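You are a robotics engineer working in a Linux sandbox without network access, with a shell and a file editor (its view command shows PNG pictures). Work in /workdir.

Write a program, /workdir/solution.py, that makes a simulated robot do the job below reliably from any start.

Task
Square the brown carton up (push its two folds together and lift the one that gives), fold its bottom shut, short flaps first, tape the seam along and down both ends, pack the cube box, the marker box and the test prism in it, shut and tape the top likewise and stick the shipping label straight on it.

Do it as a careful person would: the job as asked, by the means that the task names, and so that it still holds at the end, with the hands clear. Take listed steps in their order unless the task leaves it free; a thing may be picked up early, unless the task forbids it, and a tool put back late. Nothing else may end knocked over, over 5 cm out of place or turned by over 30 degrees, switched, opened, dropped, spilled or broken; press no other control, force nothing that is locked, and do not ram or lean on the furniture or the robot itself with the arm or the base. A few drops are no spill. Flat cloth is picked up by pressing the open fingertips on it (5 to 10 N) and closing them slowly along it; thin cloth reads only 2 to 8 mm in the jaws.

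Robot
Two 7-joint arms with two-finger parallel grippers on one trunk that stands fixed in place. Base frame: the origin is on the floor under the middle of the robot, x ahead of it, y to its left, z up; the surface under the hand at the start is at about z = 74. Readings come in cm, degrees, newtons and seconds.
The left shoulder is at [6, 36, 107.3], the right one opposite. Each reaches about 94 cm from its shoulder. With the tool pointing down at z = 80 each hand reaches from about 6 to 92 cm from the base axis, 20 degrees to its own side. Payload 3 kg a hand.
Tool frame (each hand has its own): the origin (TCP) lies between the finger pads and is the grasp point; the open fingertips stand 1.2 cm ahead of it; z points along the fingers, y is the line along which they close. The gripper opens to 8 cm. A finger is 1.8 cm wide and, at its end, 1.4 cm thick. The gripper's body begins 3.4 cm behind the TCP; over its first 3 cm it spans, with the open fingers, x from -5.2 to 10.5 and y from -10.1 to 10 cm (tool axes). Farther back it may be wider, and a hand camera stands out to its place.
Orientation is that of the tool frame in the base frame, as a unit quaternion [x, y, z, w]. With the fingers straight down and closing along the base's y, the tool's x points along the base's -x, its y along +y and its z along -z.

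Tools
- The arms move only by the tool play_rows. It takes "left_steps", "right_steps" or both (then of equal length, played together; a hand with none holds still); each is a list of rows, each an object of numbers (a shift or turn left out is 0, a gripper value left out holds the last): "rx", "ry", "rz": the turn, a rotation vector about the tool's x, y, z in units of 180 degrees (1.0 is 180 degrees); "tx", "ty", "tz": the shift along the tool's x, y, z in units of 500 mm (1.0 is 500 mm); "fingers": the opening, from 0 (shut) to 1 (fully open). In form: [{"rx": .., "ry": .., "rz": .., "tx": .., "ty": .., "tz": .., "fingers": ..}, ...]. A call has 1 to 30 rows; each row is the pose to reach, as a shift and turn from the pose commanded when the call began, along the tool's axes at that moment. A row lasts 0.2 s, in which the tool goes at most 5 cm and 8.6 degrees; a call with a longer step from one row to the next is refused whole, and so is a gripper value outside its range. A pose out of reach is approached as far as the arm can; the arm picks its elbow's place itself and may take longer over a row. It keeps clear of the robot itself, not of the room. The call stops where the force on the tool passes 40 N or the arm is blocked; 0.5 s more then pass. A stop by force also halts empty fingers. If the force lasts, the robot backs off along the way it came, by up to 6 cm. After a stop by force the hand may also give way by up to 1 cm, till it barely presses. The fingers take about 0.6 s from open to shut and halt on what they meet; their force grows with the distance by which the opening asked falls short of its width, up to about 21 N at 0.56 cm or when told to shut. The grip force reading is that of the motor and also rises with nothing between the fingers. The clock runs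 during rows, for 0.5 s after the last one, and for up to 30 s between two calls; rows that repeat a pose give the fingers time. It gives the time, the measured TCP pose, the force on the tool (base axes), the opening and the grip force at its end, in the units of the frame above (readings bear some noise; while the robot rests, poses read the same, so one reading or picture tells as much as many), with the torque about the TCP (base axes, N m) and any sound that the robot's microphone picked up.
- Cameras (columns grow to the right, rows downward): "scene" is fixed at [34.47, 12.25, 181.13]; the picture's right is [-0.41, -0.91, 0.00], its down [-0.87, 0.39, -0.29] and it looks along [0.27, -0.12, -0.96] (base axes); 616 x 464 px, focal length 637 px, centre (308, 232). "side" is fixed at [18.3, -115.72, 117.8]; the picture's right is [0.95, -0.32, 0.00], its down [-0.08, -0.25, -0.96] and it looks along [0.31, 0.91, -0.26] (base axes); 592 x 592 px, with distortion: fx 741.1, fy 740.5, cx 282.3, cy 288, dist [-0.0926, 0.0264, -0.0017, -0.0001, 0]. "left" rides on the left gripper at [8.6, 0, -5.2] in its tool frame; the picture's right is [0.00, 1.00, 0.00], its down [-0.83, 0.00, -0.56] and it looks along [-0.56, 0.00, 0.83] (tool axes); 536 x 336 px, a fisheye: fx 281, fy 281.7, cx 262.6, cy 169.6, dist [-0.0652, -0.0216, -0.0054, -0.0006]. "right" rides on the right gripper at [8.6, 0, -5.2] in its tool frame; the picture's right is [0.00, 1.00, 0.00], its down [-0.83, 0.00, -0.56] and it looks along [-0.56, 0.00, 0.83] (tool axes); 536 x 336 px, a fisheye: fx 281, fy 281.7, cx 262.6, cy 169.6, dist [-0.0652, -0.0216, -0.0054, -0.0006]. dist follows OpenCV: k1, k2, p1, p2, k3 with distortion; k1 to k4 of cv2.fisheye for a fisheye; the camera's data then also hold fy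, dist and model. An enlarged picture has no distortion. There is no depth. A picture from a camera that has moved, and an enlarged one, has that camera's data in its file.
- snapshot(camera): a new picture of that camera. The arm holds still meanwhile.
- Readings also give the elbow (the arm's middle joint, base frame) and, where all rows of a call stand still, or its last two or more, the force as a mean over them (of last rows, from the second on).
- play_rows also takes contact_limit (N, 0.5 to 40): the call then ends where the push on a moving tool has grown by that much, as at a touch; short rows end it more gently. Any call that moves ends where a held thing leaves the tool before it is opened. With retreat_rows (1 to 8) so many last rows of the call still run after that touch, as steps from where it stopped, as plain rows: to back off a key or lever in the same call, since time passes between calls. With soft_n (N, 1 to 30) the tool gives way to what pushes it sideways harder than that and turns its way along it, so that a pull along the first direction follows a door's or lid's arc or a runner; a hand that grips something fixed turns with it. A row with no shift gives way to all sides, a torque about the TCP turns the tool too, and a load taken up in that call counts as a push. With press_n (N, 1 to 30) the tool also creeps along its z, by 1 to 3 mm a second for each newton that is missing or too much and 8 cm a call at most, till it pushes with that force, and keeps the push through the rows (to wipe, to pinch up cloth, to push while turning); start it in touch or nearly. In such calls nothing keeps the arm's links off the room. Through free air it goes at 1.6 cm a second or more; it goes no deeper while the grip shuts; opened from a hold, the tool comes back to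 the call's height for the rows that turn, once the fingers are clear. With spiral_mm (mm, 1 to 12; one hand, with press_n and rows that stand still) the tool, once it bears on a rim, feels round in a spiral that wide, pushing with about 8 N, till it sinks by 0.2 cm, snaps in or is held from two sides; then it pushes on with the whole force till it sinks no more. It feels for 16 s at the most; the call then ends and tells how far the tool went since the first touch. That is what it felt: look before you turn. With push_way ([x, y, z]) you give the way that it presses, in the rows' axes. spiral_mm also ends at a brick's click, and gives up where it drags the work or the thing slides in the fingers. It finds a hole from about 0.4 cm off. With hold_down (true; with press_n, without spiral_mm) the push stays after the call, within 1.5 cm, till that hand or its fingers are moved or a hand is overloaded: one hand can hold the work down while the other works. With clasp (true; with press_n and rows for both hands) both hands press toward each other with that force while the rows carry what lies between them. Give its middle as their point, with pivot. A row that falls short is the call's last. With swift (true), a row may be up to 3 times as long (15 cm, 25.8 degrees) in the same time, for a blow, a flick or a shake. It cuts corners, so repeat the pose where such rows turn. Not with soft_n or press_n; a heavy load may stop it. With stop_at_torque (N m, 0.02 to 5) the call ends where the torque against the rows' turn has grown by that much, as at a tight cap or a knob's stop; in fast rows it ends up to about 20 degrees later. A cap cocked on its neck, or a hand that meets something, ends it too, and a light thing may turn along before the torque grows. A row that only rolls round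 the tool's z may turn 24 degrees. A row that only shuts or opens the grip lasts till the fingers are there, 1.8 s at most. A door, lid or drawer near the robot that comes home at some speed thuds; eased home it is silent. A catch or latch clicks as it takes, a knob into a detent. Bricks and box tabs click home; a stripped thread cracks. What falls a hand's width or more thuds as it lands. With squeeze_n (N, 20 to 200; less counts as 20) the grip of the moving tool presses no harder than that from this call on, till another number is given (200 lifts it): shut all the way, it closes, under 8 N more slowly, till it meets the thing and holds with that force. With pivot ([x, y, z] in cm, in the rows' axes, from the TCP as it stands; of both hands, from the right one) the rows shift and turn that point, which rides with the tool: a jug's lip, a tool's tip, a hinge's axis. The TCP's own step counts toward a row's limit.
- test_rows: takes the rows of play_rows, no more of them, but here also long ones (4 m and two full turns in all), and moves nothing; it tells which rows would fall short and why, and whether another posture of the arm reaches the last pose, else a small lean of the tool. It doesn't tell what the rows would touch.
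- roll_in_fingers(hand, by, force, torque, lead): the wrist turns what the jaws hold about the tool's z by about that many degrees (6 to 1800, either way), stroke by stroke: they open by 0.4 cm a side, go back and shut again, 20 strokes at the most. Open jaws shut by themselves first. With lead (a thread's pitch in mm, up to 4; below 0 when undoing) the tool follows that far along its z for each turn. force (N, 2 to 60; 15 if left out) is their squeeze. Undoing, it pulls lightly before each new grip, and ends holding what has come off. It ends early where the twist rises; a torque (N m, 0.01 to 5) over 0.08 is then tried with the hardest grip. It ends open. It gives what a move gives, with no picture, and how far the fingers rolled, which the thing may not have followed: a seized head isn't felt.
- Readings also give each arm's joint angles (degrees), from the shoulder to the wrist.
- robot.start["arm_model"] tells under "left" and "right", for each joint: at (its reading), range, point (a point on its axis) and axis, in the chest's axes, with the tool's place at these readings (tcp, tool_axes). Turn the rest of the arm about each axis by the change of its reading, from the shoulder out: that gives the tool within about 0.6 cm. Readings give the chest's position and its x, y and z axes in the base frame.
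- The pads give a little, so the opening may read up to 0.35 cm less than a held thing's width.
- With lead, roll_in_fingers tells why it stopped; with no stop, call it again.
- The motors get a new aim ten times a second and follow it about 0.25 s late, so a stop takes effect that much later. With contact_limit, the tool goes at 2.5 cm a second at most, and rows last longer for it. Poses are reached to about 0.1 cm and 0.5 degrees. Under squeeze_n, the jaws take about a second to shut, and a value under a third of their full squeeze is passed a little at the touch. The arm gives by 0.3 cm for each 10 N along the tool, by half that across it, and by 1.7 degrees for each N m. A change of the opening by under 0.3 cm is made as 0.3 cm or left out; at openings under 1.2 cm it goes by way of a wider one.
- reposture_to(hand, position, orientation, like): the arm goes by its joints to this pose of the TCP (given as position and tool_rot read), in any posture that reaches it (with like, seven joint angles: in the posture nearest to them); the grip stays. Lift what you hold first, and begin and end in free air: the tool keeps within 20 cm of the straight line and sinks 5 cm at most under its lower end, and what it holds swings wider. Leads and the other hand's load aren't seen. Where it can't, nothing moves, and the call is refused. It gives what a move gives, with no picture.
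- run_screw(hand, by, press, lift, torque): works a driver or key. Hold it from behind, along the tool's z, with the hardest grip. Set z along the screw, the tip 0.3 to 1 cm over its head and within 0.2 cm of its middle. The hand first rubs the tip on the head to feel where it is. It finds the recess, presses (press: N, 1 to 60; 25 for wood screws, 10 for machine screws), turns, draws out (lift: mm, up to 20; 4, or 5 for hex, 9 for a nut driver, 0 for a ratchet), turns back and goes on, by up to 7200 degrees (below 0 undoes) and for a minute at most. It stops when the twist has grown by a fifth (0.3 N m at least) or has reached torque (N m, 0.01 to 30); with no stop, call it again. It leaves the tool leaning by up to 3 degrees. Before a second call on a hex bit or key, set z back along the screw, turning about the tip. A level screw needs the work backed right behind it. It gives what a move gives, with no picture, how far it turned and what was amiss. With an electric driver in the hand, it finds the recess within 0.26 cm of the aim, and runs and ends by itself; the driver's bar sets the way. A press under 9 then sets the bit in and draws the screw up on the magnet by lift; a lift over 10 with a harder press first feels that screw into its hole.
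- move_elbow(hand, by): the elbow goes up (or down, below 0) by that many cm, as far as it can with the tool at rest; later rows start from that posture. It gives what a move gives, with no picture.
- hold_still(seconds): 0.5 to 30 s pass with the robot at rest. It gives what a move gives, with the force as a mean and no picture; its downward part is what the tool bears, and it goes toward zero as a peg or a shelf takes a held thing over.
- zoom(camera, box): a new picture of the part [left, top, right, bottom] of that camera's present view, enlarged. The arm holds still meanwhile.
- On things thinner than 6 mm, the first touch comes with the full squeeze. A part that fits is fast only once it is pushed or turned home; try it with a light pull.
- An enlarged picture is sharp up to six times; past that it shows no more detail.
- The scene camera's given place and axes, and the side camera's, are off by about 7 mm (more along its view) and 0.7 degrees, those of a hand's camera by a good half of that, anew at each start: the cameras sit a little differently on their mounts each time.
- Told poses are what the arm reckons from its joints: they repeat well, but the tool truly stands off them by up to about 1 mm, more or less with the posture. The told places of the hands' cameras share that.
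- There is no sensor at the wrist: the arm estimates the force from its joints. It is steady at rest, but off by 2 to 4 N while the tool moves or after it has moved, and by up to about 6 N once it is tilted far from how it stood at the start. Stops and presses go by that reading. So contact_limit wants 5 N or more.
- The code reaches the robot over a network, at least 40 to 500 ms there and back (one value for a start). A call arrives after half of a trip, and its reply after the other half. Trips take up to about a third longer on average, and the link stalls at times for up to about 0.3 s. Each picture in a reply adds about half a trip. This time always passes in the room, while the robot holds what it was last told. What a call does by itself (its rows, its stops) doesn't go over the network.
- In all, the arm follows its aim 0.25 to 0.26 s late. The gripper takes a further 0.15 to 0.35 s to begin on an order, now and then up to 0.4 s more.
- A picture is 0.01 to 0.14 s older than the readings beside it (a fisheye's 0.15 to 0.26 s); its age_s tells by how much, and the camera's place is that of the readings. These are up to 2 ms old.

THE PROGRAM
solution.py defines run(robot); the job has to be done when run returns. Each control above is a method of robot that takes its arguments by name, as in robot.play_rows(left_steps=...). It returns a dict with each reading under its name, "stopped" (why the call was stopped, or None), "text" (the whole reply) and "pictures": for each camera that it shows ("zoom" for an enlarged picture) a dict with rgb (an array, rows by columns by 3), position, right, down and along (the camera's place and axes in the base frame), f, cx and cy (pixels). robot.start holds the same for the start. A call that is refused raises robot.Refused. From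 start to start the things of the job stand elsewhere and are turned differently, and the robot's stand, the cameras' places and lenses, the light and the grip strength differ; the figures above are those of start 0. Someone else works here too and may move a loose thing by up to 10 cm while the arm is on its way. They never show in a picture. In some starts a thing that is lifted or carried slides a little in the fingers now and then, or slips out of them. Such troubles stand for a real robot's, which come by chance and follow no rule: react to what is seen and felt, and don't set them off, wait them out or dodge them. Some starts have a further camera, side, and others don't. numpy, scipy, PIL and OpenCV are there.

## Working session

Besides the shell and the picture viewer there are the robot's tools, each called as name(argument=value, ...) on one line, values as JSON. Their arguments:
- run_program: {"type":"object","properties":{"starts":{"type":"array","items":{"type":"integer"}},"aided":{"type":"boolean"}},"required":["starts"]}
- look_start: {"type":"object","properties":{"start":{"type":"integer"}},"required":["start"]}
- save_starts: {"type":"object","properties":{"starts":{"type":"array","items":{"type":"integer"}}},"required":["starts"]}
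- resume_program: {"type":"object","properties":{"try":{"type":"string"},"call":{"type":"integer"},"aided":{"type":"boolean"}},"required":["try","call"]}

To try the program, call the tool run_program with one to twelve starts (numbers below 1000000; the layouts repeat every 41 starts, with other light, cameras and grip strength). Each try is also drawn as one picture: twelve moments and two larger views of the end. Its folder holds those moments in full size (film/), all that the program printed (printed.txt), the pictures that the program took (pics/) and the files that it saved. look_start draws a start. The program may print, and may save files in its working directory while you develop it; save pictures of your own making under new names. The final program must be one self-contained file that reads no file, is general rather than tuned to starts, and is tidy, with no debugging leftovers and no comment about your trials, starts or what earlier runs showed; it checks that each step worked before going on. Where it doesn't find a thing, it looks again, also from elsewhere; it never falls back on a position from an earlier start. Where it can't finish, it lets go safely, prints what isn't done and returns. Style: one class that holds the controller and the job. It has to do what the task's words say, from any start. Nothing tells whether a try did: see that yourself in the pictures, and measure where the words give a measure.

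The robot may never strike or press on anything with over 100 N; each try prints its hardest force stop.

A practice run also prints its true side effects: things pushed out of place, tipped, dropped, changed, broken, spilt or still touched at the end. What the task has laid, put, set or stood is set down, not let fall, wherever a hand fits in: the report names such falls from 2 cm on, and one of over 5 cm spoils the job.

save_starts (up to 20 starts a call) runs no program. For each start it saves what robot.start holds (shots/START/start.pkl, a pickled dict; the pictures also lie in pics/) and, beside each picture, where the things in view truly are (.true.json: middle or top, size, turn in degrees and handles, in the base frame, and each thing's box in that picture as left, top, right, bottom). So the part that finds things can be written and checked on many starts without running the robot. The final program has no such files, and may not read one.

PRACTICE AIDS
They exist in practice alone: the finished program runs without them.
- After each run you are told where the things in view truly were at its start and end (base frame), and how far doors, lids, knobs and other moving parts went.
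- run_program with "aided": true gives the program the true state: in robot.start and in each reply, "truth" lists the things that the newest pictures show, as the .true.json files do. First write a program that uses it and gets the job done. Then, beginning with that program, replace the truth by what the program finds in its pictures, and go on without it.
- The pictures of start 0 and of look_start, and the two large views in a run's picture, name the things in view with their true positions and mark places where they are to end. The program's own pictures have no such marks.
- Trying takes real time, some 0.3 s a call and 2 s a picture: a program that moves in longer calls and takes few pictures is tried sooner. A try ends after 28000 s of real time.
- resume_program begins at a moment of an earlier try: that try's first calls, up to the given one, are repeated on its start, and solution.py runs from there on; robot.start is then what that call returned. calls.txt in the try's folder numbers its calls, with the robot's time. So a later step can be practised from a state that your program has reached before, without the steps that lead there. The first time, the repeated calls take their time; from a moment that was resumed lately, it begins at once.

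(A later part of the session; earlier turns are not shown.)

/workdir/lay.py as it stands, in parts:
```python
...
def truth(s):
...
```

```bash
cd /workdir; cat lib.py plan.py
```

```text
import numpy as np, json, cv2
from scipy.spatial.transform import Rotation as Rot
np.set_printoptions(precision=2, suppress=True, linewidth=170)
X,Y,Z=np.eye(3)
A=np.array
def unit(v):
    v=np.asarray(v,float); return v/np.linalg.norm(v)
def rot(axis,deg): return Rot.from_rotvec(unit(axis)*np.radians(deg)).as_matrix()
def frame(z,x=None,y=None):
    z=unit(z)
    if x is not None:
        x=unit(np.asarray(x,float)-z*np.dot(x,z)); y=np.cross(z,x)
    else:
        y=unit(np.asarray(y,float)-z*np.dot(y,z)); x=np.cross(y,z)
    return np.column_stack([x,y,z])
DOWN=frame(-Z,x=-X)
def ang(Ra,Rb): return np.degrees(Rot.from_matrix(Ra.T@Rb).magnitude())
def sd(a): return np.sin(np.radians(a))
def cd(a): return np.cos(np.radians(a))
class Arm:
    def __init__(s,m,chest):
        s.at=A(m['at']); s.lim=A(m['range']); s.pt=A(m['point'])+chest; s.ax=A([unit(a) for a in m['axis']])
        s.p0=A(m['tcp'])+chest; s.R0=Rot.from_matrix(A(m['tool_axes']).T).as_matrix()
    def fk(s,q):
        R=np.eye(3); t=np.zeros(3); P=[]; W=[]
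        Rs=Rot.from_rotvec(s.ax*np.radians(A(q)-s.at)[:,None]).as_matrix()
        for i in range(7):
            P.append(R@s.pt[i]+t); W.append(R@s.ax[i])
            t=t+R@(s.pt[i]-Rs[i]@s.pt[i]); R=R@Rs[i]
        return R@s.p0+t,R@s.R0,A(P),A(W)
    def ik(s,p,R,q,n=60,bias=None):
        q=A(q,float)
        for i in range(n):
            p1,R1,P,W=s.fk(q)
            e=np.r_[(p-p1)/30,Rot.from_matrix(R@R1.T).as_rotvec()]
            if np.abs(e).max()<3e-4 and (bias is None or i>25): break
            J=np.vstack([np.cross(W,p1-P).T/30,W.T]); m=np.linalg.norm(e)
            if m>.3: e*=.3/m
            Ji=J.T@np.linalg.inv(J@J.T+1e-3*np.eye(6)); d=Ji@e
            if bias is not None and i<25:
                nv=np.linalg.svd(J)[2][-1]; d+=nv*np.clip(nv@np.radians(bias(q))*.5,-.15,.15)
            q=np.clip(q+np.degrees(d),s.lim[:,0]+1,s.lim[:,1]-1)
        p1,R1,_,_=s.fk(q)
        return q,np.linalg.norm(p-p1)+ang(R,R1)*.3
MODEL={'left': {'at': [-0.31, -7.1, -1.43, 126.65, -0.24, 60.35, -1.69], 'range': [[-164.0, 164.0], [-99.0, 99.0], [-164.0, 164.0], [6.0, 174.0], [-164.0, 164.0], [-33.0, 179.0], [-209.0, 119.0]], 'point': [[6.0, 36.0, 0.0], [6.0, 36.0, 0.0], [2.1, 35.98, 31.36], [10.28, 36.23, 32.38], [47.74, 37.33, 20.61], [47.74, 37.33, 20.61], [56.55, 37.58, 9.93]], 'axis': [[0.0, 0.0, -1.0], [-0.0054, 1.0, 0.0], [0.1236, 0.0007, -0.9923], [-0.0302, 0.9995, -0.0031], [-0.8696, -0.0248, 0.4932], [-0.0281, 0.9996, 0.0006], [-0.0017, -0.0006, 1.0]], 'slides': [False, False, False, False, False, False, False], 'tcp': [56.57, 37.59, -0.07], 'tool_axes': [[-1.0, 0.0014, -0.0017], [0.0014, 1.0, 0.0006], [0.0017, 0.0006, -1.0]]}, 'right': {'at': [15.77, -1.66, 5.5, 125.62, 0.24, 56.06, 21.12], 'range': [[-164.0, 164.0], [-99.0, 99.0], [-164.0, 164.0], [6.0, 174.0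], [-164.0, 164.0], [-33.0, 179.0], [-209.0, 119.0]], 'point': [[6.0, -36.0, 0.0], [6.0, -36.0, 0.0], [5.12, -36.25, 31.59], [12.8, -33.26, 31.83], [46.79, -20.07, 17.21], [46.79, -20.07, 17.21], [54.99, -16.89, 6.51]], 'axis': [[0.0, 0.0, 1.0], [-0.2718, 0.9624, 0.0], [-0.0279, -0.0079, 0.9996], [-0.3628, 0.9319, -0.0028], [0.7734, 0.2995, -0.5587], [-0.3607, 0.9327, 0.0006], [-0.0007, 0.0004, -1.0]], 'slides': [False, False, False, False, False, False, False], 'tcp': [54.98, -16.89, -3.49], 'tool_axes': [[-1.0, -0.0004, 0.0007], [-0.0004, 1.0, 0.0004], [-0.0007, 0.0004, -1.0]]}}
ARM={h:Arm(MODEL[h],A([0,0,107.3])) for h in MODEL}
def interp(a,b,step=4.,turn=7.5):
    k=max(1,int(np.ceil(max(np.linalg.norm(A(b[0])-a[0])/step,ang(a[1],b[1])/turn)-1e-6))); rv=Rot.from_matrix(a[1].T@b[1]).as_rotvec()
    return [(A(a[0])+(A(b[0])-a[0])*j/k,a[1]@Rot.from_rotvec(rv*j/k).as_matrix()) for j in range(1,k+1)]
def follow(h,q,path,verbose=True):
    arm=ARM[h]; cur=arm.fk(q)[:2]; worst=0; marg=999
    for w in path:
        for p,R in interp(cur,w,3,6):
            q,e=arm.ik(p,R,q,n=12); worst=max(worst,e); marg=min(marg,(q-arm.lim[:,0]).min(),(arm.lim[:,1]-q).min())
        cur=(A(w[0],float),w[1])
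        if verbose: P=arm.fk(q)[2]; print(h,np.round(q).astype(int),'err %.1f marg %.0f'%(worst,marg),'elbow',P[3].round(),'wrist',P[4].round())
    return q,worst,marg
class Bot:
    def __init__(s,robot):
        s.robot=robot; s.r=robot.start; s.T={}; s.cmd={}; s.n=0; s.imgs=[]
        s.take(s.r)
        for h in('left','right'): s.sync(h)
    def take(s,r):
        if 'left_position' in r: s.r=r
        for t in r.get('truth') or []: s.T[t['name'].replace('brown carton ','')]=t
        return r
    def pose(s,h): return A(s.r[h+'_position'],float),Rot.from_quat(s.r[h+'_tool_rot']).as_matrix()
    def sync(s,h): s.cmd[h]=s.pose(h)
    def force(s,h): return A(s.r[h+'_force'])
    def go(s,left=None,right=None,step=4.0,turn=7.5,hold=0,quiet=False,**kw):
        """each hand: list of (p,R[,fingers cm]); equal numbers of waypoints are reached together"""
        W={h:(w if isinstance(w,list) else [w]) for h,w in(('left',left),('right',right)) if w is not None}
        n=max(len(w) for w in W.values()); rows={h:[] for h in W}; cur={h:s.cmd[h] for h in W}
        for i in range(n):
            tg={}
            for h,w in W.items():
                e=w[min(i,len(w)-1)]
                tg[h]=(cur[h][0] if e[0] is None else A(e[0],float),cur[h][1] if e[1] is None else e[1],e[2] if len(e)>2 else None)
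            k=max(1,*[int(np.ceil(max(np.linalg.norm(tg[h][0]-cur[h][0])/step,ang(cur[h][1],tg[h][1])/turn)-1e-6)) for h in W])
            for h in W:
                rv=Rot.from_matrix(cur[h][1].T@tg[h][1]).as_rotvec()
                for j in range(1,k+1):
                    rows[h].append((cur[h][0]+(tg[h][0]-cur[h][0])*j/k,cur[h][1]@Rot.from_rotvec(rv*j/k).as_matrix(),tg[h][2]))
                cur[h]=tg[h][:2]
        for h in W: rows[h]+= [rows[h][-1]]*(hold if hold else 1)
        N=len(next(iter(rows.values()))); a=0
        while a<N:
            b=min(a+22,N) if N-a>22 else N
            args={}
            for h in W:
                p0,R0=s.cmd[h]; L=[]
                for p,R,f in rows[h][a:b]:
                    t=R0.T@(p-p0)/50; rv=Rot.from_matrix(R0.T@R).as_rotvec()/np.pi
                    d=dict(zip(('tx','ty','tz','rx','ry','rz'),map(float,(*t,*rv))))
                    if f is not None: d['fingers']=float(np.clip(f/8,0,1))
                    L.append(d)
                args[h+'_steps']=L
            r=s.take(s.robot.play_rows(**args,**kw)); s.n+=1
            for h in W: s.cmd[h]=rows[h][b-1][:2]
            extra=[l for l in r['text'].split('\n') if not l.startswith(('stops so far','stopped in','time','left_','right_','chest','left joints','right joints'))]
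            if r['stopped'] or extra: print('   !',s.n,r['stopped'],extra)
            if r['stopped'] or 'press_n' in kw or 'soft_n' in kw:
                for h in W: s.sync(h)
                if r['stopped']: return r
            for h in W:
                p,R=s.pose(h); e=np.linalg.norm(p-s.cmd[h][0]); ea=ang(R,s.cmd[h][1])
                if e>1.6 or ea>4: print('   ! off',h,round(e,2),round(ea,1),s.r[h+'_joint angles'])
            a=b
        return r
    def grip(s,left=None,right=None,**kw):
        return s.go(left=None if left is None else (None,None,left),right=None if right is None else (None,None,right),**kw)
    def snap(s,c):
        r=s.take(s.robot.snapshot(camera=c)); s.n+=1; return r['pictures'][c]
    def zoom(s,c,box):
        r=s.take(s.robot.zoom(camera=c,box=[max(0,int(v)) for v in box])); s.n+=1; return r['pictures']['zoom']
    def wait(s,t): s.n+=1; return s.take(s.robot.hold_still(seconds=t))
    def st(s,tag=''):
        o=f'[{s.n}] {tag} t={s.r["time"]}'
        for h in('left','right'):
            o+=f' | {h[0]} {A(s.r[h+"_position"])} F{A(s.r[h+"_force"])} g{s.r[h+"_grip_width"]}'
        print(o)
    def q(s): print('   q',s.r['left_joint angles'],s.r['right_joint angles'])
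    def angles(s,tag=''):
        c=s.T.get('brown carton',{})
        g=lambda n:s.T.get(n,{}).get('now')
        print('   ',tag,'C',c.get('centre'),c.get('yaw'),c.get('tilt'),'walls',[g(k+' wall') for k in('left','back','right')],'bot LRFB',[g(k+' bottom flap') for k in('left','right','front','back')],'top',[g(k+' top flap') for k in('left','right','front','back')])
def project(pic,P):
    P=np.atleast_2d(P)-pic['position']; x,y,z=P@pic['right'],P@pic['down'],P@pic['along']
    a,b=x/z,y/z; r=np.hypot(a,b)+1e-12; m=pic.get('model')
    if m=='fisheye':
        t=np.arctan2(np.hypot(x,y),z); k=pic['dist']; d=t*(1+k[0]*t**2+k[1]*t**4+k[2]*t**6+k[3]*t**8); n=np.hypot(x,y)+1e-12; a,b=x/n*d,y/n*d
    elif m:
        k1,k2,p1,p2,k3=pic['dist']; g=1+k1*r**2+k2*r**4+k3*r**6
        a,b=a*g+2*p1*a*b+p2*(r*r+2*a*a),b*g+p1*(r*r+2*b*b)+2*p2*a*b
    return np.column_stack([pic['cx']+pic['f']*a,pic['cy']+pic.get('fy',pic['f'])*b])
def campic(b,h):
    pic=dict(b.robot.start['pictures'][h]) if h in b.robot.start.get('pictures',{}) else dict(f=281.,cx=262.6,cy=169.6,fy=281.7,dist=[-0.0652,-0.0216,-0.0054,-0.0006],model='fisheye')
    p,R=b.pose(h); pic.update(position=p+R@A([8.6,0,-5.2]),right=R@Y,down=R@A([-.8275,0,-.5615]),along=R@A([-.5615,0,.8275])); return pic
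def zoom_at(b,h,P,half):
    u=project(campic(b,h),P)[0]; u=np.clip(u,[half*1.6,half],[536-half*1.6,336-half])
    return b.zoom(h,[u[0]-half*1.6,u[1]-half,u[0]+half*1.6,u[1]+half])
def look_pose(target,along,dist,right):
    """tool pose whose camera looks along 'along' at target"""
    C=frame(along,x=right); Rc=np.column_stack([Y,A([-.8275,0,-.5615]),A([-.5615,0,.8275])])
    R=Rot.from_matrix(C@Rc.T).as_matrix(); return A(target)-unit(along)*dist-R@A([8.6,0,-5.2]),R
class Kin:
    """Batched kinematics of one arm, with spheres that cover its links."""
    def __init__(s,m,chest,axes=np.eye(3)):
        s.at=A(m['at']); s.lim=A(m['range']); s.pt=A(m['point'])@axes+chest; s.ax=A([unit(a) for a in m['axis']])@axes
        s.p0=A(m['tcp'])@axes+chest; s.R0=Rot.from_matrix((A(m['tool_axes'])@axes).T).as_matrix()
        s.K=A([np.cross(np.eye(3),a) for a in s.ax]); s.K2=s.K@s.K
        P,W=s.pt,s.ax; d=W[4]*np.sign(W[4]@(P[4]-P[3])); b=-W[5]; T=lambda *v:s.p0+s.R0@A(v,float)
        balls=[(1,P[1]+5.5*W[1],6.5),(1,P[1]-5.5*W[1],6.5),(1,(P[1]+P[2])/2,6),(2,P[2],6),(2,P[3]+5.5*W[3],6.2),(3,P[3]-5.5*W[3],6.2),(3,P[4]-36*d,6),
            (4,P[4]-27*d,6),(4,P[4]-19*d+3*b,5.5),(4,P[4]-10*d+8*b,4),(4,P[4]+8*b,5),(5,P[4],5.5),(5,T(0,0,-24.5),5),(5,T(0,0,-18.5),5),(6,T(0,0,-13),4.5),(6,T(0,-6,-12.5),3),
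            (6,T(0,-7.3,-6.7),3.4),(6,T(0,-2.5,-6.7),3.4),(6,T(0,2.5,-6.7),3.4),(6,T(0,7.3,-6.7),3.4),(6,T(9.3,0,-6.3),1.9),(6,T(5.5,0,-8),1.2),(6,T(-3.6,0,-6.2),2.1),(6,T(0,0,-.8),2)]
        s.link=A([x[0] for x in balls]); s.ball=A([x[1] for x in balls]); s.rad=A([x[2] for x in balls],float)
    def chain(s,q):
        a=np.radians(q-s.at)[:,:,None,None]; Rs=np.eye(3)+np.sin(a)*s.K+(1-np.cos(a))*s.K2
        ts=s.pt-(Rs@s.pt[:,:,None])[...,0]; R=Rs.copy(); t=ts.copy()
        for i in range(1,7):
            t[:,i]=t[:,i-1]+(R[:,i-1]@ts[:,i,:,None])[...,0]; R[:,i]=R[:,i-1]@Rs[:,i]
        return R,t
    def tool(s,q):
        R,t=s.chain(np.atleast_2d(q).astype(float)); return R[:,6]@s.p0+t[:,6],R[:,6]@s.R0
    def balls(s,q):
        R,t=s.chain(np.atleast_2d(q).astype(float)); return (R[:,s.link]@s.ball[:,:,None])[...,0]+t[:,s.link]
    def solve(s,q,p,Rg,n=3):
        for _ in range(n):
            R,t=s.chain(q); tcp=R[:,6]@s.p0+t[:,6]; P=(R@s.pt[:,:,None])[...,0]+t; W=(R@s.ax[:,:,None])[...,0]
            e=np.hstack([(p-tcp)/30,Rot.from_matrix(Rg@(R[:,6]@s.R0).transpose(0,2,1)).as_rotvec()]); m=np.linalg.norm(e,axis=1)
            J=np.concatenate([np.cross(W,tcp[:,None]-P)/30,W],2)
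            d=J@np.linalg.solve(J.transpose(0,2,1)@J+1e-3*np.eye(6),(e*np.minimum(1,.4/(m+1e-9))[:,None])[...,None])
            q=np.clip(q+np.degrees(d[...,0]),s.lim[:,0],s.lim[:,1])
        return q,m*30
    def postures(s,p,R,n=160,seed=0):
        rng=np.random.default_rng(seed); q=s.lim.mean(1)+rng.uniform(-.45,.45,(n,7))*np.ptp(s.lim,axis=1); q[:,3]=rng.uniform(80,150,n)
        q,e=s.solve(q,p,R,35); return q[e<.05]
    def follow(s,q,poses):
        out=[]; worst=np.zeros(len(q))
        for p,R in poses:
            q,e=s.solve(q,p,R); worst=np.maximum(worst,e); out.append(q)
        return A(out),worst
KIN={h:Kin(MODEL[h],A([0,0,107.3])) for h in MODEL}
def dense(path,step=3.,turn=6.):
    out=[(A(path[0][0],float),path[0][1])]
    for w in path[1:]: out+=interp(out[-1],(out[-1][0] if w[0] is None else w[0],out[-1][1] if w[1] is None else w[1]),step,turn)
    return out
def box_gap(B,box):
    c,R,half=box; d=np.abs((B-c)@R)-half
    return np.linalg.norm(np.maximum(d,0),axis=-1)+np.minimum(d.max(-1),0)
def room_gap(h,Q,boxes=(),other=None,n=16):
    """least clearance of the first n spheres, per posture"""
    k=KIN[h]; B=k.balls(Q.reshape(-1,7))[:,:n]; g=np.minimum(np.minimum(56-B[...,1],104-B[...,0]),B[...,2]-74)
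    for box in boxes: g=np.minimum(g,box_gap(B,box))
    g=(g-k.rad[:n]).min(1); g=g.reshape(Q.shape[:-1])
    if other is not None:
        ko=KIN['left' if h=='right' else 'right']; O=ko.balls(other)[:,6:]; B=k.balls(Q.reshape(-1,7)).reshape(Q.shape[0],-1,len(k.rad),3)[:,:,6:]
        D=np.linalg.norm(B[:,:,:,None]-O[:,None,None],axis=-1)-k.rad[6:,None]-ko.rad[6:]
        g=np.minimum(g,D.min((2,3)).reshape(g.shape))
    return g
def rank(h,path,boxes=(),other=None,q=None,show=4):
    k=KIN[h]; ps=dense(path); q=k.postures(*ps[0]) if q is None else np.atleast_2d(q).astype(float)
    if not len(q): print('no posture'); return None
    Q,err=k.follow(q,ps); marg=np.minimum(Q-k.lim[:,0],k.lim[:,1]-Q).min((0,2)); gap=room_gap(h,Q,boxes,other).min(0)
    speed=np.abs(np.diff(Q,axis=0)).max((0,2)) if len(Q)>1 else marg*0
    far=np.abs(q-k.at)@A([1,1,1,.3,1,.3,.1])
    sc=np.minimum(marg,25)/5+np.minimum(gap,5)*1.5-err*10-np.maximum(speed-10,0)*.2-far/150
    o=np.argsort(-sc)
    for i in o[:show]: print(h,'sc %.1f marg %.0f gap %.1f err %.2f sp %.0f'%(sc[i],marg[i],gap[i],err[i],speed[i]),Q[0,i].round().astype(int),Q[-1,i].round().astype(int))
    return Q[:,o[0]]
def goq(b,h,q,seg=35):
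    """joint-space move in short legs"""
    k=KIN[h]; q0=A(b.r[h+'_joint angles']); n=int(np.ceil((np.abs(q-q0)*[1,1,1,1,.6,.6,.3]).max()/seg)); Q=np.linspace(q0,q,n*6+1)
    print('   goq',h,n,'gap %.1f'%room_gap(h,Q[:,None],other=A(b.r[('left' if h=='right' else 'right')+'_joint angles']),n=24).min(),'lowest',k.balls(Q)[...,2].min().round())
    for qq in Q[6::6]:
        p,R=k.tool(qq); r=b.take(b.robot.reposture_to(hand=h,position=p[0].tolist(),orientation=Rot.from_matrix(R[0]).as_quat().tolist(),like=qq.tolist())); b.n+=1
        if r['stopped']: print('   ! repost',r['stopped'])
    b.cmd[h]=(p[0],R[0]); print('   at',b.r[h+'_joint angles'],q.round(),b.r['time'])
```

```bash
cd /workdir; for f in sq.py su.py fl.py gn.py e5.py e6.py e8.py e9.py e10.py e12.py e14.py e16.py e19.py e20.py e21.py lay.py dev.py mont.py ortho.py mk; do echo "### $f"; cat $f; done
```

```text
### sq.py
def carton(b):
    c=b.T['brown carton']; C=A(c['centre']); C[2]=74; u=rot(Z,c['yaw'])@X; return C,u,np.cross(Z,u)
def cradle(C,u,th,tau=22,w=4.,depth=None):
    """tool pose: lower pad at the right wall, upper tip on the top wall"""
    top=.7+16*sd(th); d=w*sd(tau) if depth is None else depth
    if th>90-tau: a=11+(top-d-.35)*cd(th)/sd(th)+.35/sd(th)
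    else: a=11+16*cd(th)+.35*sd(th)-(d-.35-.35*cd(th))*sd(tau)/cd(tau)
    R=frame(-Z*cd(tau)-u*sd(tau),y=-u); return C+u*a+Z*(top-d)+R@A([0,w/2,-1.2]),R
def stop(C,u,t,a=-11.,h=.25):
    R=frame(-Z*cd(t)+u*sd(t),x=-u); return C+u*a+Z*(h+1.8*sd(t))+R@A([.9,0,-1.2]),R
### su.py
def standup(C,u,goal,tau=25):
    """tool poses that stand the lying tube up, gripped by its upper flap; goal = middle of the standing tube"""
    v=np.cross(Z,u); K=np.column_stack([u,v,Z]); g=A([0,-11.3,8.2]); mid=C+Z*8.35
    Rg=frame(Y*cd(tau)-Z*sd(tau),x=X); R1=frame(Y,x=X); K1=rot(Z,-180)@rot(X,-90)
    corners=A([[i*11.4,j*13.1,k*8.35] for i in(-1,1) for j in(-1,1) for k in(-1,1)])
    out=[(mid+K@(g-Rg[:,2]*8),K@Rg),(mid+K@g,K@Rg)]; yaw0=np.degrees(np.arctan2(u[1],u[0])); carry=[]
    for f in np.linspace(0,1,13)[1:]:
        Kf=rot(Z,yaw0+(-180-yaw0)*f)@rot(X,-90*min(1,f*1.2)); c=mid+(A([*goal,0])-mid)*f; c[2]=74-(corners@Kf.T)[:,2].min()+2.5*min(1,f*4)
        carry.append((c+Kf@g,Kf@(rot(X,-tau*max(0,1-f*3))@R1)))
    return out,carry
### fl.py
def standing(b):
    T=b.T; c=(A(T['left wall']['centre'])+T['right wall']['centre'])/2; return c
def pair_gap(QL,QR):
    a=KIN['left'].balls(QL)[:,6:]; c=KIN['right'].balls(QR)[:,6:]
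    D=np.linalg.norm(a[:,:,None]-c[:,None],axis=-1)-KIN['left'].rad[6:,None]-KIN['right'].rad[6:]; i=np.unravel_index(D.argmin(),D.shape); return round(D.min(),1),i[0],i[1]+6,i[2]+6
def pusher(H,o,half,a,r,lean,gap=0,side=0):
    """closed fingers on the outer face of a flap folded in by a; o = outward"""
    R=frame(-Z*cd(lean)-o*sd(lean),x=o); n=o*cd(a)+Z*sd(a); e=-o*sd(a)+Z*cd(a)
    edge=.9 if n@R[:,0]<0 else -.9
    return H+o*half+e*r+n*(.35+gap)-R@A([edge*min(1,abs(n@R[:,0])*5),0,1.2]),R
### gn.py
ROLLER=A([23.4,-3.45,0]); GRIP=A([5.0,0,0.3]); GT=frame(-Z,x=-X)
def gun(roller,psi,t=-X):
    gx=-Z*cd(psi)-t*sd(psi); gy=-t*cd(psi)+Z*sd(psi); G=np.column_stack([gx,gy,np.cross(gx,gy)])
    return A(roller)+G@(GRIP-ROLLER),G@GT
def gst(b,tag):
    g=b.T.get('red tape gun',{}); p,R=b.pose('right'); G=R@GT.T
    hd=G.T@(A(g['handles'][0])-p)+GRIP; ce=G.T@(A(g['centre'])-p)+GRIP
    print(f'[{b.n}]',tag,'roller',p+G@(ROLLER-GRIP),'F',b.force('right'),'M',b.r['right_torque'],'hd',hd,'ce',ce,'L',b.force('left'))
def side_zoom(b,P,half=60):
    u=project(b.sidepic,P)[0]; return b.zoom('side',[u[0]-half,u[1]-half,u[0]+half,u[1]+half])
def raise_gun(p,G,nose,n=12):
    """poses that turn the lying gun upright while its nose stays on the table"""
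    N=A([24.5,-3.6,-2.9]); n0=p+G@(N-GRIP); y0=np.degrees(np.arctan2(G[1,0],G[0,0])); out=[]
    for f in np.linspace(0,1,n+1)[1:]:
        Gf=rot(Z,y0+(-90-y0)*min(1,f*1.3))@rot(Y,90*f); c=n0+(A([*nose,74])-n0)*f; c[2]=74.1+3*max(0,f-.6)
        out.append((c+Gf@(GRIP-N),Gf@GT))
    return out
### e5.py
def run(robot):
    b=Bot(robot); b.snap('scene'); C,u,v=carton(b); print(C,u)
    R=frame(-Z,y=-u); p=C+u*8
    b.go(right=[(p+Z*10,R,8),(p+Z*3,R)],hold=3); b.go(right=(p+Z*1.5,R),step=.2,contact_limit=6); b.st('touch')
    b.go(right=(None,None),hold=6,press_n=8); b.st('press'); p=b.cmd['right'][0]
    b.go(right=([59,-8,p[2]],DOWN),step=1,press_n=8); b.st('dragged'); b.go(right=(b.cmd['right'][0]+Z*8,None)); b.snap('scene'); b.angles()
    C,u,v=carton(b)
    pl,RL=stop(C,u,3,-11.6); pr,RR=cradle(C,u,2,depth=.6)
    b.go(left=[(pl+Z*12,RL,5),(pl+Z*2,RL)],right=[(pr+u*1.2+Z*12,RR,4),(pr+u*1.2+Z*2,RR)],hold=3)
    b.go(left=(pl,RL),right=(pr+u*1.2,RR),step=.7,hold=3); b.st('down')
    b.go(left=stop(C,u,3,-11),right=(pr,RR),step=.5,hold=3); b.st('near'); b.snap('side'); b.angles()
    b.go(right=(pr-u*1.5,RR),step=.3,hold=3); b.st('push'); b.angles(); b.q()
    pre=lambda t:np.interp(t,[2,14,45],[1.5,1.5,.3])
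    for a,e in((2,8),(8,20),(20,44),(44,60),(60,76)):
        ts=np.arange(a,e+1,2)
        b.go(right=[(cradle(C,u,t,depth=.6)[0]-u*pre(t),RR) for t in ts],left=[stop(C,u,np.interp(t,[14,50],[3,25])) for t in ts],step=1,hold=2); b.st(f'th{e}'); b.angles()
    b.snap('side'); b.angles(); b.q()
### e6.py
def run(robot):
    b=Bot(robot); b.snap('side'); C,u,v=carton(b); b.angles()
    RR=cradle(C,u,80)[1]
    def release():
        b.go(right=[(cradle(C,u,t)[0]+Z*.6,RR) for t in np.arange(132,68,-4)]+[(cradle(C,u,70)[0]+Z*3+u*2,RR)],step=1); b.wait(1); b.snap('side'); b.angles('released')
    release(); b.wait(20); b.snap('side'); b.angles('20s'); C,u,v=carton(b); t0=b.T['right wall']['now']
    b.go(right=[(cradle(C,u,t0)[0]+Z*2+u*1,RR),(cradle(C,u,t0)[0]+Z*.2,RR)],step=.5,hold=2); b.st('seat'); b.angles()
    b.go(right=[(cradle(C,u,t)[0]+Z*.2,RR) for t in np.linspace(t0,134,22)],step=1,hold=2); b.st('over'); b.angles()
    b.wait(30); b.st('held'); release()
### e8.py
def run(robot):
    b=Bot(robot); b.snap('side'); C,u,v=carton(b); b.angles()
    out,carry=standup(C,u,[52,-5]); pre=(out[0][0]+Z*12,out[0][1])
    b.go(right=(b.cmd['right'][0]+Z*12,None,4),left=([50,30,107],DOWN,0))
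    Q=rank('right',[pre]+out+carry,show=1); goq(b,'right',Q[0])
    b.go(right=out,step=2,hold=3); b.st('at flap'); b.snap('side'); b.angles()
    b.grip(right=0); b.st('gripped'); b.snap('side'); b.angles()
    b.go(right=carry[:5],step=1.5,turn=4,hold=2); b.st(); b.snap('side'); b.angles()
    b.go(right=carry[5:],step=1.5,turn=4,hold=3); b.st(); b.snap('side'); b.angles(); b.q()
    p,R=carry[-1]
    for dz in(1,2,2.5):
        b.go(right=(p-Z*dz,R),step=.3,hold=2); b.st(); b.snap('side'); b.angles()
    b.grip(right=3); b.go(right=(p+Z*8,R),step=1); b.snap('side'); b.angles('standing'); print(b.T['front wall'] if 'front wall' in b.T else '',b.T['back wall'],b.T['brown carton'])
### e9.py
def run(robot):
    b=Bot(robot); b.snap('side'); c=standing(b); H=A([c[0],c[1],92.2]); print(H)
    def tip(s,a,r=6.5,d=0):
        R=frame(-Z,x=Y*s); return H+Y*s*(8+r*sd(a)-d)+Z*r*cd(a)-R@A([.9,0,1.2]),R
    up=lambda w,z:(w[0]+Z*z,w[1],0)
    b.go(left=up(tip(1,0,d=-8),8),right=up(tip(-1,0,d=-8),8)); b.q()
    b.go(left=[up(tip(1,0,d=.7),6),tip(1,0,d=.7)],right=[up(tip(-1,0,d=.7),6),tip(-1,0,d=.7)],step=1.5,hold=3); b.st('in'); b.q()
    a0=0
    for a in(5,10,20,30,45,60,90):
        b.go(left=[tip(1,x) for x in np.linspace(a0,a,5)],right=[tip(-1,x) for x in np.linspace(a0,a,5)],step=1,hold=3); b.st(a); b.snap('side'); b.angles(); a0=a
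    b.go(left=[tip(1,x,r=6.5+(90-x)/30) for x in np.linspace(90,10,12)]+[up(tip(1,0),10)],right=[tip(-1,x,r=6.5+(90-x)/30) for x in np.linspace(90,10,12)]+[up(tip(-1,0),10)],step=1,hold=3); b.snap('side'); b.angles('released')
### e10.py
def shortpath(H,e,R,amax=125,pre=.35):
    out=[]
    for a in np.r_[0,np.arange(4,90,6),90,np.arange(95,amax+1,5)]:
        rad=sd(a)*e+cd(a)*Z; n=-cd(a)*e+sd(a)*Z
        if a<=90: tip=H+7.65*rad+.35*n-.6*e-Z*np.interp(a,[0,25,60],[pre,pre,.15])
        else: tip=H+5.65*rad+.35*n+1.4*e-Z*.15
        out.append((a,(tip+Z*1.2,R)))
    return out
def run(robot):
    b=Bot(robot); b.snap('side'); c=standing(b); print(c)
    for k,t in b.T.items():
        if 'flap' in k or 'wall' in k: print(k,t['centre'],t.get('size'),t.get('yaw'))
    R=frame(-Z,x=-Y)
    b.go(left=([50,28,110],None))
    for e in(X,-X):
        H=A([c[0],c[1]+2,91.85])-e*11; P=shortpath(H,e,R); p0=P[0][1][0]
        b.go(right=[(p0+Z*5,R,0),(p0+Z*1.5,R)],step=2,hold=3); b.st('above')
        b.go(right=(p0,R),step=.3,hold=3); b.st('on edge')
        a0=0
        for a1 in(10,22,46,90,110,125):
            b.go(right=[w for a,w in P if a0<a<=a1],step=.8,hold=3); b.st(a1); a0=a1
            if e[0]>0 or a1 in(22,125): b.snap('side'); b.angles()
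        if e[0]<0: b.wait(10)
        b.go(right=[w for a,w in P if 90<=a<125][::-1]+[(b.cmd['right'][0]+Z*14+e*2,R)],step=1.5,hold=3); b.snap('side'); b.angles('released')
### e12.py
def longpose(H,o,a,out=0):
    lean=np.interp(a,[5,45],[0,40]); R=frame(-Z*cd(lean)-o*sd(lean),x=o); n=o*cd(a)+Z*sd(a); e=-o*sd(a)+Z*cd(a); P=H+o*(8+out)+n*.35-n*np.interp(a,[20,90],[0,.25])
    lag=np.interp(a,[-47,-20],[0,.15])
    if a<=0: return P+e*8-Z*(1.5+lag)-R@A([-.9,0,1.2]),R
    if a<=50: return P+e*(6.5-lag)-R@A([-.9,0,1.2]),R
    return P+e*(4.7-lag)-R@A([.9,0,1.2]),R
def run(robot):
    b=Bot(robot); b.snap('side'); c=standing(b); print(c); H=A([c[0],c[1],92.2]); S={'left':Y,'right':-Y}; aa=np.r_[np.arange(-45,90,5),90]
    pre={h:[(longpose(H,o,-47,1.5)[0]+Z*8,longpose(H,o,-47)[1]),longpose(H,o,-47,1.5)] for h,o in S.items()}
    b.go(**pre,step=2.5,hold=3); b.st(); b.q(); a0=-99
    for a1 in(-30,-15,0,10,20,30,50,70,90):
        b.go(**{h:[longpose(H,o,a) for a in aa if a0<a<=a1] for h,o in S.items()},step=1,hold=3); b.st(a1); a0=a1; b.snap('side'); b.angles()
        if abs(b.T['left wall']['now']-90)>15: return
    b.wait(30); b.st()
    b.go(**{h:[longpose(H,o,a) for a in aa[::-1] if a>=35]+[(b.cmd[h][0]+Z*14+o*14,None)] for h,o in S.items()},step=1,hold=3); b.snap('side'); b.angles('released')
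### e14.py
def longpose(H,o,a,out=0):
    lean=np.interp(a,[5,45],[0,40]); R=frame(-Z*cd(lean)-o*sd(lean),x=o); n=o*cd(a)+Z*sd(a); e=-o*sd(a)+Z*cd(a); P=H+o*(8+out)+n*.35-n*np.interp(a,[20,90],[0,.25])
    lag=np.interp(a,[-47,-20],[0,.15])
    if a<=0: return P+e*8-Z*(1.5+lag)-R@A([-.9,0,1.2]),R
    if a<=50: return P+e*(6.5-lag)-R@A([-.9,0,1.2]),R
    return P+e*(4.7-lag)-R@A([.9,0,1.2]),R
def over(H,e,R,a,r=4.5):
    rad=sd(a)*e+cd(a)*Z; n=-cd(a)*e+sd(a)*Z
    return (H+r*rad+1.4*e if a>=90 else H+(r+2.8)*rad-1.4*e)+.35*n-Z*.15+Z*1.2,R
def run(robot):
    b=Bot(robot); R=frame(-Z,x=-Y)
    for e,steps,t in((X,(130,140,150,155),8),(-X,(150,),8)):
        b.snap('side'); c=standing(b); print(c)
        H=A([c[0],c[1]+2,91.85])-e*11; p0=over(H,e,R,70)[0]
        b.go(right=[(p0+Z*10,R,0),(p0+Z*1,R)],step=2,hold=2); a0=65
        for a1 in steps:
            b.go(right=[over(H,e,R,a) for a in np.arange(a0+5,a1+1,5)],step=.8,hold=3); b.st(a1); a0=a1; b.snap('side'); b.angles()
        b.wait(t); b.st()
        b.go(right=[over(H,e,R,a) for a in np.arange(a0,79,-5)]+[(p0+Z*10,R)],step=1.5,hold=3); b.snap('side'); b.angles('released')
    c=standing(b); print(c); H=A([c[0],c[1],92.2]); S={'left':Y,'right':-Y}; aa=np.r_[np.arange(-45,90,5),90]
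    pre={h:[(longpose(H,o,-47,1.5)[0]+Z*8,longpose(H,o,-47)[1]),longpose(H,o,-47,1.5)] for h,o in S.items()}
    b.go(**pre,step=2.5,hold=3); a0=-99
    for a1 in(0,20,35,50,70,90):
        r=b.go(**{h:[longpose(H,o,a) for a in aa if a0<a<=a1] for h,o in S.items()},step=1,hold=3); b.st(a1); a0=a1; b.snap('side'); b.angles()
        if abs(b.T['left wall']['now']-90)>15 or r['stopped']: return
    b.wait(10); b.st()
    b.go(**{h:[longpose(H,o,a) for a in aa[::-1] if a>=35]+[(b.cmd[h][0]+Z*14+o*14,None)] for h,o in S.items()},step=1,hold=3); b.snap('side'); b.angles('released')
### e16.py
def run(robot):
    b=Bot(robot); b.sidepic=b.snap('side'); c=standing(b); top=92.55; hold=A([c[0]-7,c[1],top+1.2])
    p,R=b.pose('right'); P=raise_gun(p,R@GT.T,[62,-45])
    b.go(left=(hold-Z*.8,DOWN),step=.7,hold=3); b.st()
    for k in(2,6,12):
        b.go(right=P[{2:0,6:2,12:6}[k]:k],step=2,turn=5,hold=2); b.snap('side'); gst(b,k)
    far=c[0]+11.35+1.5; w0=gun([far+1.5,c[1],top-5.5],0)
    b.go(right=[gun([far,-30,top],0),gun([far+2,c[1],top+3],0),w0],step=2,turn=5,hold=3); b.snap('side'); gst(b,'at wall'); b.q()
    for d in(.8,.4,0,-.4,-.8,-1.2):
        b.go(right=gun([far+d,c[1],top-5.5],0),step=.3,hold=3); b.snap('side'); gst(b,d); b.angles()
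    side_zoom(b,[far,c[1],top-3])
### e19.py
def run(robot):
    b=Bot(robot); b.sidepic=b.snap('side'); c=A([53.3,-5.05]); top=92.55; xe=64.7; xn=41.95; r=1.15
    def at(x,z,psi): return gun([x,c[1],z],psi)
    b.go(right=[at(xe+r-.4,87.05,0),at(xe+r-.4,top+r+.3,0)],step=.5,hold=1); b.snap('side'); gst(b,'up')
    b.go(right=at(xe-1.5,top+r+.3,-3),step=.4,hold=2); b.snap('side'); gst(b,'over'); side_zoom(b,[xe-2,c[1],top],35)
    b.go(right=at(xe-2,top+r-.3,-5),step=.3,hold=2); b.snap('side'); gst(b,'down')
    for x in(60,57,54):
        b.go(right=at(x,top+r-.3,-5),step=.5,hold=2); b.snap('side'); gst(b,x)
    side_zoom(b,[xe-6,c[1],top],50)
### e20.py
def run(robot):
    b=Bot(robot); b.sidepic=b.snap('side'); c=A([53.3,-5.05]); top=92.55; xe=64.7; xn=41.95; r=1.3
    def at(x,z,psi): return gun([x,c[1],z],psi)
    b.go(right=at(53.5,top+r-.35,3),step=.5,hold=2); gst(b,'s')
    p,R=b.pose('left'); b.go(left=(p+Z*3,R),step=.5,hold=2); b.snap('side'); b.angles('left up'); gst(b,58)
    H=A([c[0]+2,c[1],92.2]); w=pusher(H,Y,8,90,2.3,40,0)
    b.go(left=(p+A([-3,14,8]),R,0))
    Q=rank('left',[(w[0]+A([0,8,8]),w[1]),w],show=1,other=A(b.r['right_joint angles'])); goq(b,'left',Q[0])
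    b.go(left=[(w[0]+Z,w[1]),(w[0]-Z*.45,w[1])],step=1.5,hold=3); b.st('B')
    b.go(right=at(xn+.8,top+r-.35,5),step=.6,hold=2); b.snap('side'); gst(b,'near edge'); b.angles(); b.q()
    b.go(right=[at(xn,top+r,5),at(xn-r-.2,top+r,30),at(xn-r-.2,top,60)],step=1,turn=4,hold=2); b.snap('side'); gst(b,'round'); b.q()
    b.go(right=at(xn-r+.3,top-.6,60),step=.3,hold=2); b.snap('side'); gst(b,'press')
    b.go(right=at(xn-r+.3,top-5.5,60),step=.5,hold=2); b.snap('side'); gst(b,'down'); b.q(); b.angles(); side_zoom(b,[xn,c[1],top-2],45)
### e21.py
def run(robot):
    b=Bot(robot); b.sidepic=b.snap('side'); c=A([53.3,-5.05]); top=92.55; xe=64.7; xn=41.95; r=1.3
    def at(x,z,psi): return gun([x,c[1],z],psi)
    for psi in(-14,-22,-30,-38):
        b.go(right=[at(xe+r+.7,top-4,psi)],step=.5,turn=3,hold=2); gst(b,'free %d'%psi)
        b.go(right=[at(xe+r-.5,top-4,psi)],step=.3,hold=2); gst(b,'touch')
        r_=b.go(right=[at(xe+r-.5,top-1.,psi)],step=.4,hold=2); gst(b,'up'); b.snap('side')
        if 'heard' in r_['text']: break
        b.go(right=[at(xe+r+.7,top-1,psi)],step=.5)
    b.go(right=[at(xe+r-.5,top+r+.3,psi)],step=.4,hold=2); b.snap('side'); gst(b,'top'); side_zoom(b,[xe,c[1],top],45)
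### lay.py
import json,glob,numpy as np
from lib import *
def truth(s):
    T={}
    for f in sorted(glob.glob(f'shots/{s}/pics/*.true.json')):
        d=json.load(open(f))
        for t in (d if isinstance(d,list) else d['things']): T[t['name'].replace('brown carton ','')]=t
    if 'brown carton' not in T:
        w=T.get('right wall') or T.get('back wall') or T.get('left wall'); v=-A(w['axis']); u=np.cross(v,Z)
        off={'right':11,'back':27,'left':5}[w['name'].split()[2]]
        T['brown carton']=dict(centre=list(A(w['pivot'])-u*off),yaw=float(np.degrees(np.arctan2(u[1],u[0]))))
    return T
def rect(t):
    c=A(t['centre'][:2]); a,b=t['size'][:2]; R=rot(Z,t['yaw'])[:2,:2]
    return A([c+R@A([i*a/2,j*b/2]) for i,j in((1,1),(-1,1),(-1,-1),(1,-1))])
if __name__=='__main__':
    import cv2
    ims=[]
    for s in range(40):
        T=truth(s); im=np.full((270,390,3),255,np.uint8); f=lambda P:np.int32([[195-p[1]*2.8,270-(p[0]-22)*2.8] for p in P])
        c=T['brown carton']; C=A(c['centre'][:2]); R=rot(Z,c['yaw'])[:2,:2]
        cv2.fillPoly(im,[f([C+R@A(p) for p in((-11,-13.1),(27,-13.1),(27,13.1),(-11,13.1))])],(90,140,190))
        cv2.polylines(im,[f([C+R@A(p) for p in((5,-13.1),(5,-5))])],0,(0,0,0))
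        for n,t in T.items():
            if 'size' in t and 'centre' in t and n!='brown carton':
                col={'cube box':(160,160,160),'marker box':(200,80,0),'test prism':(0,200,255),'shipping label':(0,0,0),'red tape gun':(0,0,255)}.get(n,(0,160,0))
                cv2.polylines(im,[f(rect(t))],1,col,2)
        for x in(40,60,80,100): cv2.line(im,tuple(f([(x,70)])[0]),tuple(f([(x,66)])[0]),(0,0,0))
        cv2.line(im,tuple(f([(22,0)])[0]),tuple(f([(28,0)])[0]),(0,0,0))
        cv2.putText(im,str(s),(5,20),0,.7,(0,0,0),2); cv2.rectangle(im,(0,0),(389,269),(200,200,200)); ims.append(im)
    cv2.imwrite('v/a.png',np.vstack([np.hstack(ims[i:i+5]) for i in range(0,40,5)]))
    print(sorted({n for s in range(40) for n in truth(s)}))
### dev.py
import json, numpy as np, cv2, pickle
from lib import *
def load(f):
    d=json.load(open(f.replace('.png','.json')))
    for k in('position','right','down','along','dist'):
        if k in d: d[k]=np.array(d[k],float)
    d['rgb']=cv2.imread(f)[:,:,::-1].copy(); return d
def ray(p,u):
    a=(u[0]-p['cx'])/p['f']; b=(u[1]-p['cy'])/p.get('fy',p['f'])
    if p.get('model')=='fisheye':
        K=np.array([[p['f'],0,p['cx']],[0,p['fy'],p['cy']],[0,0,1]]); a,b=cv2.fisheye.undistortPoints(np.array([[u]],float),K,p['dist'])[0,0]
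    elif p.get('model'):
        K=np.array([[p['f'],0,p['cx']],[0,p['fy'],p['cy']],[0,0,1]]); a,b=cv2.undistortPoints(np.array([[u]],float),K,p['dist'])[0,0]
    return a*p['right']+b*p['down']+p['along']
def onz(p,u,z):
    d=ray(p,u); return p['position']+d*(z-p['position'][2])/d[2]
### mont.py
import sys, cv2, numpy as np
import os
if __name__=="__main__" and os.path.exists(sys.argv[1]): os.remove(sys.argv[1])
def mont(files, cols, out, w=None, labels=None):
    ims=[cv2.imread(f) if isinstance(f,str) else f for f in files]
    h0,w0=ims[0].shape[:2]
    w=w or w0; h=int(h0*w/w0)
    o=[]
    for i,im in enumerate(ims):
        s=min(w/im.shape[1],h/im.shape[0])
        r=cv2.resize(im,(int(im.shape[1]*s),int(im.shape[0]*s)),interpolation=cv2.INTER_AREA if s<1 else cv2.INTER_CUBIC)
        c=np.zeros((h,w,3),np.uint8); c[:r.shape[0],:r.shape[1]]=r
        l=labels[i] if labels else (files[i][-28:] if isinstance(files[i],str) else str(i))
        cv2.putText(c,l,(3,14),0,0.45,(0,0,0),3);cv2.putText(c,l,(3,14),0,0.45,(0,255,255),1)
        o.append(c)
    while len(o)%cols: o.append(np.zeros_like(o[0]))
    cv2.imwrite(out,np.vstack([np.hstack(o[i:i+cols]) for i in range(0,len(o),cols)]))
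if __name__=='__main__':
    mont(sys.argv[4:],int(sys.argv[2]),sys.argv[1],int(sys.argv[3]))
### ortho.py
from dev import *
from mont import mont
import sys
def ortho(p,z=74,x0=20,x1=115,y0=-70,y1=65,s=3.5):
    xs=np.arange(x1,x0,-1/s); ys=np.arange(y1,y0,-1/s)
    P=np.stack([*np.meshgrid(xs,ys,indexing='ij'),np.full((len(xs),len(ys)),z)],-1)
    u=project(p,P.reshape(-1,3)).reshape(len(xs),len(ys),2).astype(np.float32)
    im=cv2.remap(p['rgb'][:,:,::-1],u[...,0],u[...,1],cv2.INTER_LINEAR)
    for x in range(20,120,20): cv2.line(im,(0,int((x1-x)*s)),(12,int((x1-x)*s)),(0,255,0))
    for y in range(-60,70,20): cv2.line(im,(int((y1-y)*s),len(xs)-12),(int((y1-y)*s),len(xs)),(0,255,0))
    return im
if __name__=='__main__':
    L=list(map(int,sys.argv[1:]))
    mont([ortho(load(f'shots/{i}/pics/000_scene.png')) for i in L],5,'v/a.png',400,[str(i) for i in L])
### mk
#!/bin/bash
cd /workdir; cat lib.py "$@" > solution.py; python3 -m py_compile solution.py
```

View /workdir/start0/pics/000_scene.png

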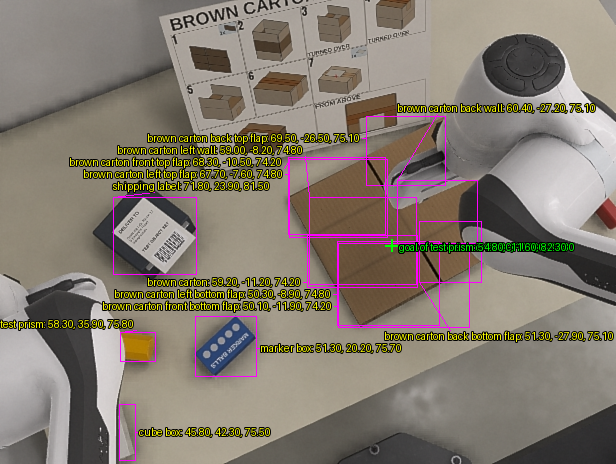

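View /workdir/start0/pics/000_side.png

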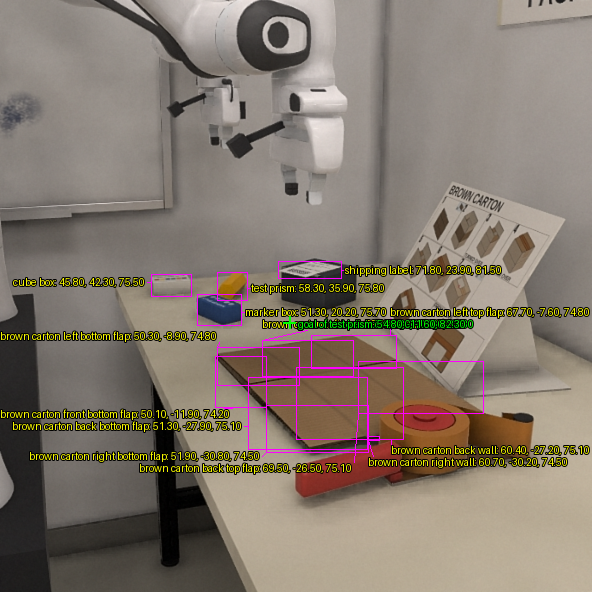

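```bash
cd /workdir; python3 lay.py; python3 - <<'E'
from lay import *
T=truth(0)
for k,t in T.items(): print(k,json.dumps(t)[:420])
E
```

```text
['back bottom flap', 'back top flap', 'back wall', 'brown carton', 'cube box', 'front bottom flap', 'front top flap', 'inside', 'label feeder', 'leaflet', 'left bottom flap', 'left top flap', 'left wall', 'marker box', 'red tape gun', 'right bottom flap', 'right top flap', 'right wall', 'shipping label', 'test prism']
brown carton {"name": "brown carton", "centre": [59.2, -11.2, 74.2], "size": [22.0, 10.1, 0.4], "yaw": -86.0, "tilt": 0, "foot_top_z": [74.0, 74.3]}
cube box {"name": "cube box", "centre": [45.8, 42.3, 75.5], "size": [8.2, 5.4, 3.0], "yaw": -3.0, "tilt": 0, "foot_top_z": [74.0, 77.0], "box": [151, 274, 191, 296]}
inside {"name": "brown carton inside", "top": [54.8, -11.6, 82.3], "size": [20.8, 14.8], "yaw": -86.0}
marker box {"name": "marker box", "centre": [51.3, 20.2, 75.7], "size": [9.0, 4.6, 3.4], "yaw": 110.0, "tilt": 0, "foot_top_z": [74.0, 77.4], "box": [197, 294, 241, 325]}
test prism {"name": "test prism", "centre": [58.3, 35.9, 75.8], "size": [4.2, 10.0, 3.6], "yaw": 150.0, "tilt": 0, "foot_top_z": [74.0, 77.6], "box": [217, 272, 247, 300]}
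shipping label {"name": "shipping label", "centre": [71.8, 23.9, 81.5], "size": [7.6, 11.4, 0.0], "yaw": -61.0, "tilt": 0, "foot_top_z": [81.4, 81.6], "box": [278, 261, 341, 278]}
left bottom flap {"name": "brown carton left bottom flap", "centre": [50.3, -8.9, 74.8], "handles": [[47.3, -11.7, 74.9]], "moves": "turns", "axis": [0.08, -1.0, 0.03], "pivot": [54.3, -8.6, 74.8], "now": 0.0, "shut_open": [90.0, 0.0], "box": [217, 347, 299, 385]}
front bottom flap {"name": "brown carton front bottom flap", "centre": [50.1, -11.9, 74.2], "handles": [[46.6, -8.6, 74.2]], "moves": "turns", "axis": [-0.08, 1.0, 0.0], "pivot": [54.2, -11.6, 74.2], "now": 0.0, "shut_open": [90.0, 0.0], "box": [215, 356, 266, 407]}
left wall {"name": "brown carton left wall", "centre": [59.0, -8.2, 74.8], "moves": "turns", "axis": [-1.0, -0.08, 0.0], "pivot": [59.6, -16.2, 74.9], "now": 2.0, "shut_open": [90.0, 0.0], "box": [262, 340, 353, 376]}
back bottom flap {"name": "brown carton back bottom flap", "centre": [51.3, -27.9, 75.1], "handles": [[48.4, -31.7, 75.1]], "moves": "turns", "axis": [0.08, -1.0, 0.0], "pivot": [55.4, -27.6, 75.1], "now": 0.0, "shut_open": [90.0, 0.0], "box": [248, 377, 367, 449]}
back wall {"name": "brown carton back wall", "centre": [60.4, -27.2, 75.1], "moves": "turns", "axis": [-1.0, -0.08, 0.0], "pivot": [61.3, -38.1, 74.9], "now": 178.0, "shut_open": [90.0, 0.0], "box": [296, 367, 403, 439]}
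right bottom flap {"name": "brown carton right bottom flap", "centre": [51.9, -30.8, 74.5], "handles": [[48.5, -28.5, 74.4]], "moves": "turns", "axis": [-0.08, 1.0, -0.03], "pivot": [56.0, -30.5, 74.5], "now": -0.0, "shut_open": [90.0, 0.0], "box": [266, 405, 368, 452]}
right wall {"name": "brown carton right wall", "centre": [60.7, -30.2, 74.5], "moves": "turns", "axis": [-1.0, -0.08, 0.0], "pivot": [60.1, -22.2, 74.3], "now": 2.0, "shut_open": [90.0, 0.0], "box": [368, 436, 379, 440]}
left top flap {"name": "brown carton left top flap", "centre": [67.7, -7.6, 74.8], "handles": [[70.9, -7.3, 74.8]], "moves": "turns", "axis": [-0.08, 1.0, -0.03], "pivot": [63.7, -7.9, 74.8], "now": 0.0, "shut_open": [90.0, 0.0], "box": [311, 335, 396, 368]}
front top flap {"name": "brown carton front top flap", "centre": [68.3, -10.5, 74.2], "handles": [[71.5, -10.3, 74.2]], "moves": "turns", "axis": [0.08, -1.0, 0.0], "pivot": [64.3, -10.8, 74.2], "now": 0.0, "shut_open": [90.0, 0.0]}
back top flap {"name": "brown carton back top flap", "centre": [69.5, -26.5, 75.1], "handles": [[72.8, -26.2, 75.1]], "moves": "turns", "axis": [-0.08, 1.0, 0.0], "pivot": [65.5, -26.8, 75.1], "now": 0.0, "shut_open": [90.0, 0.0], "box": [358, 361, 483, 413]}
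```

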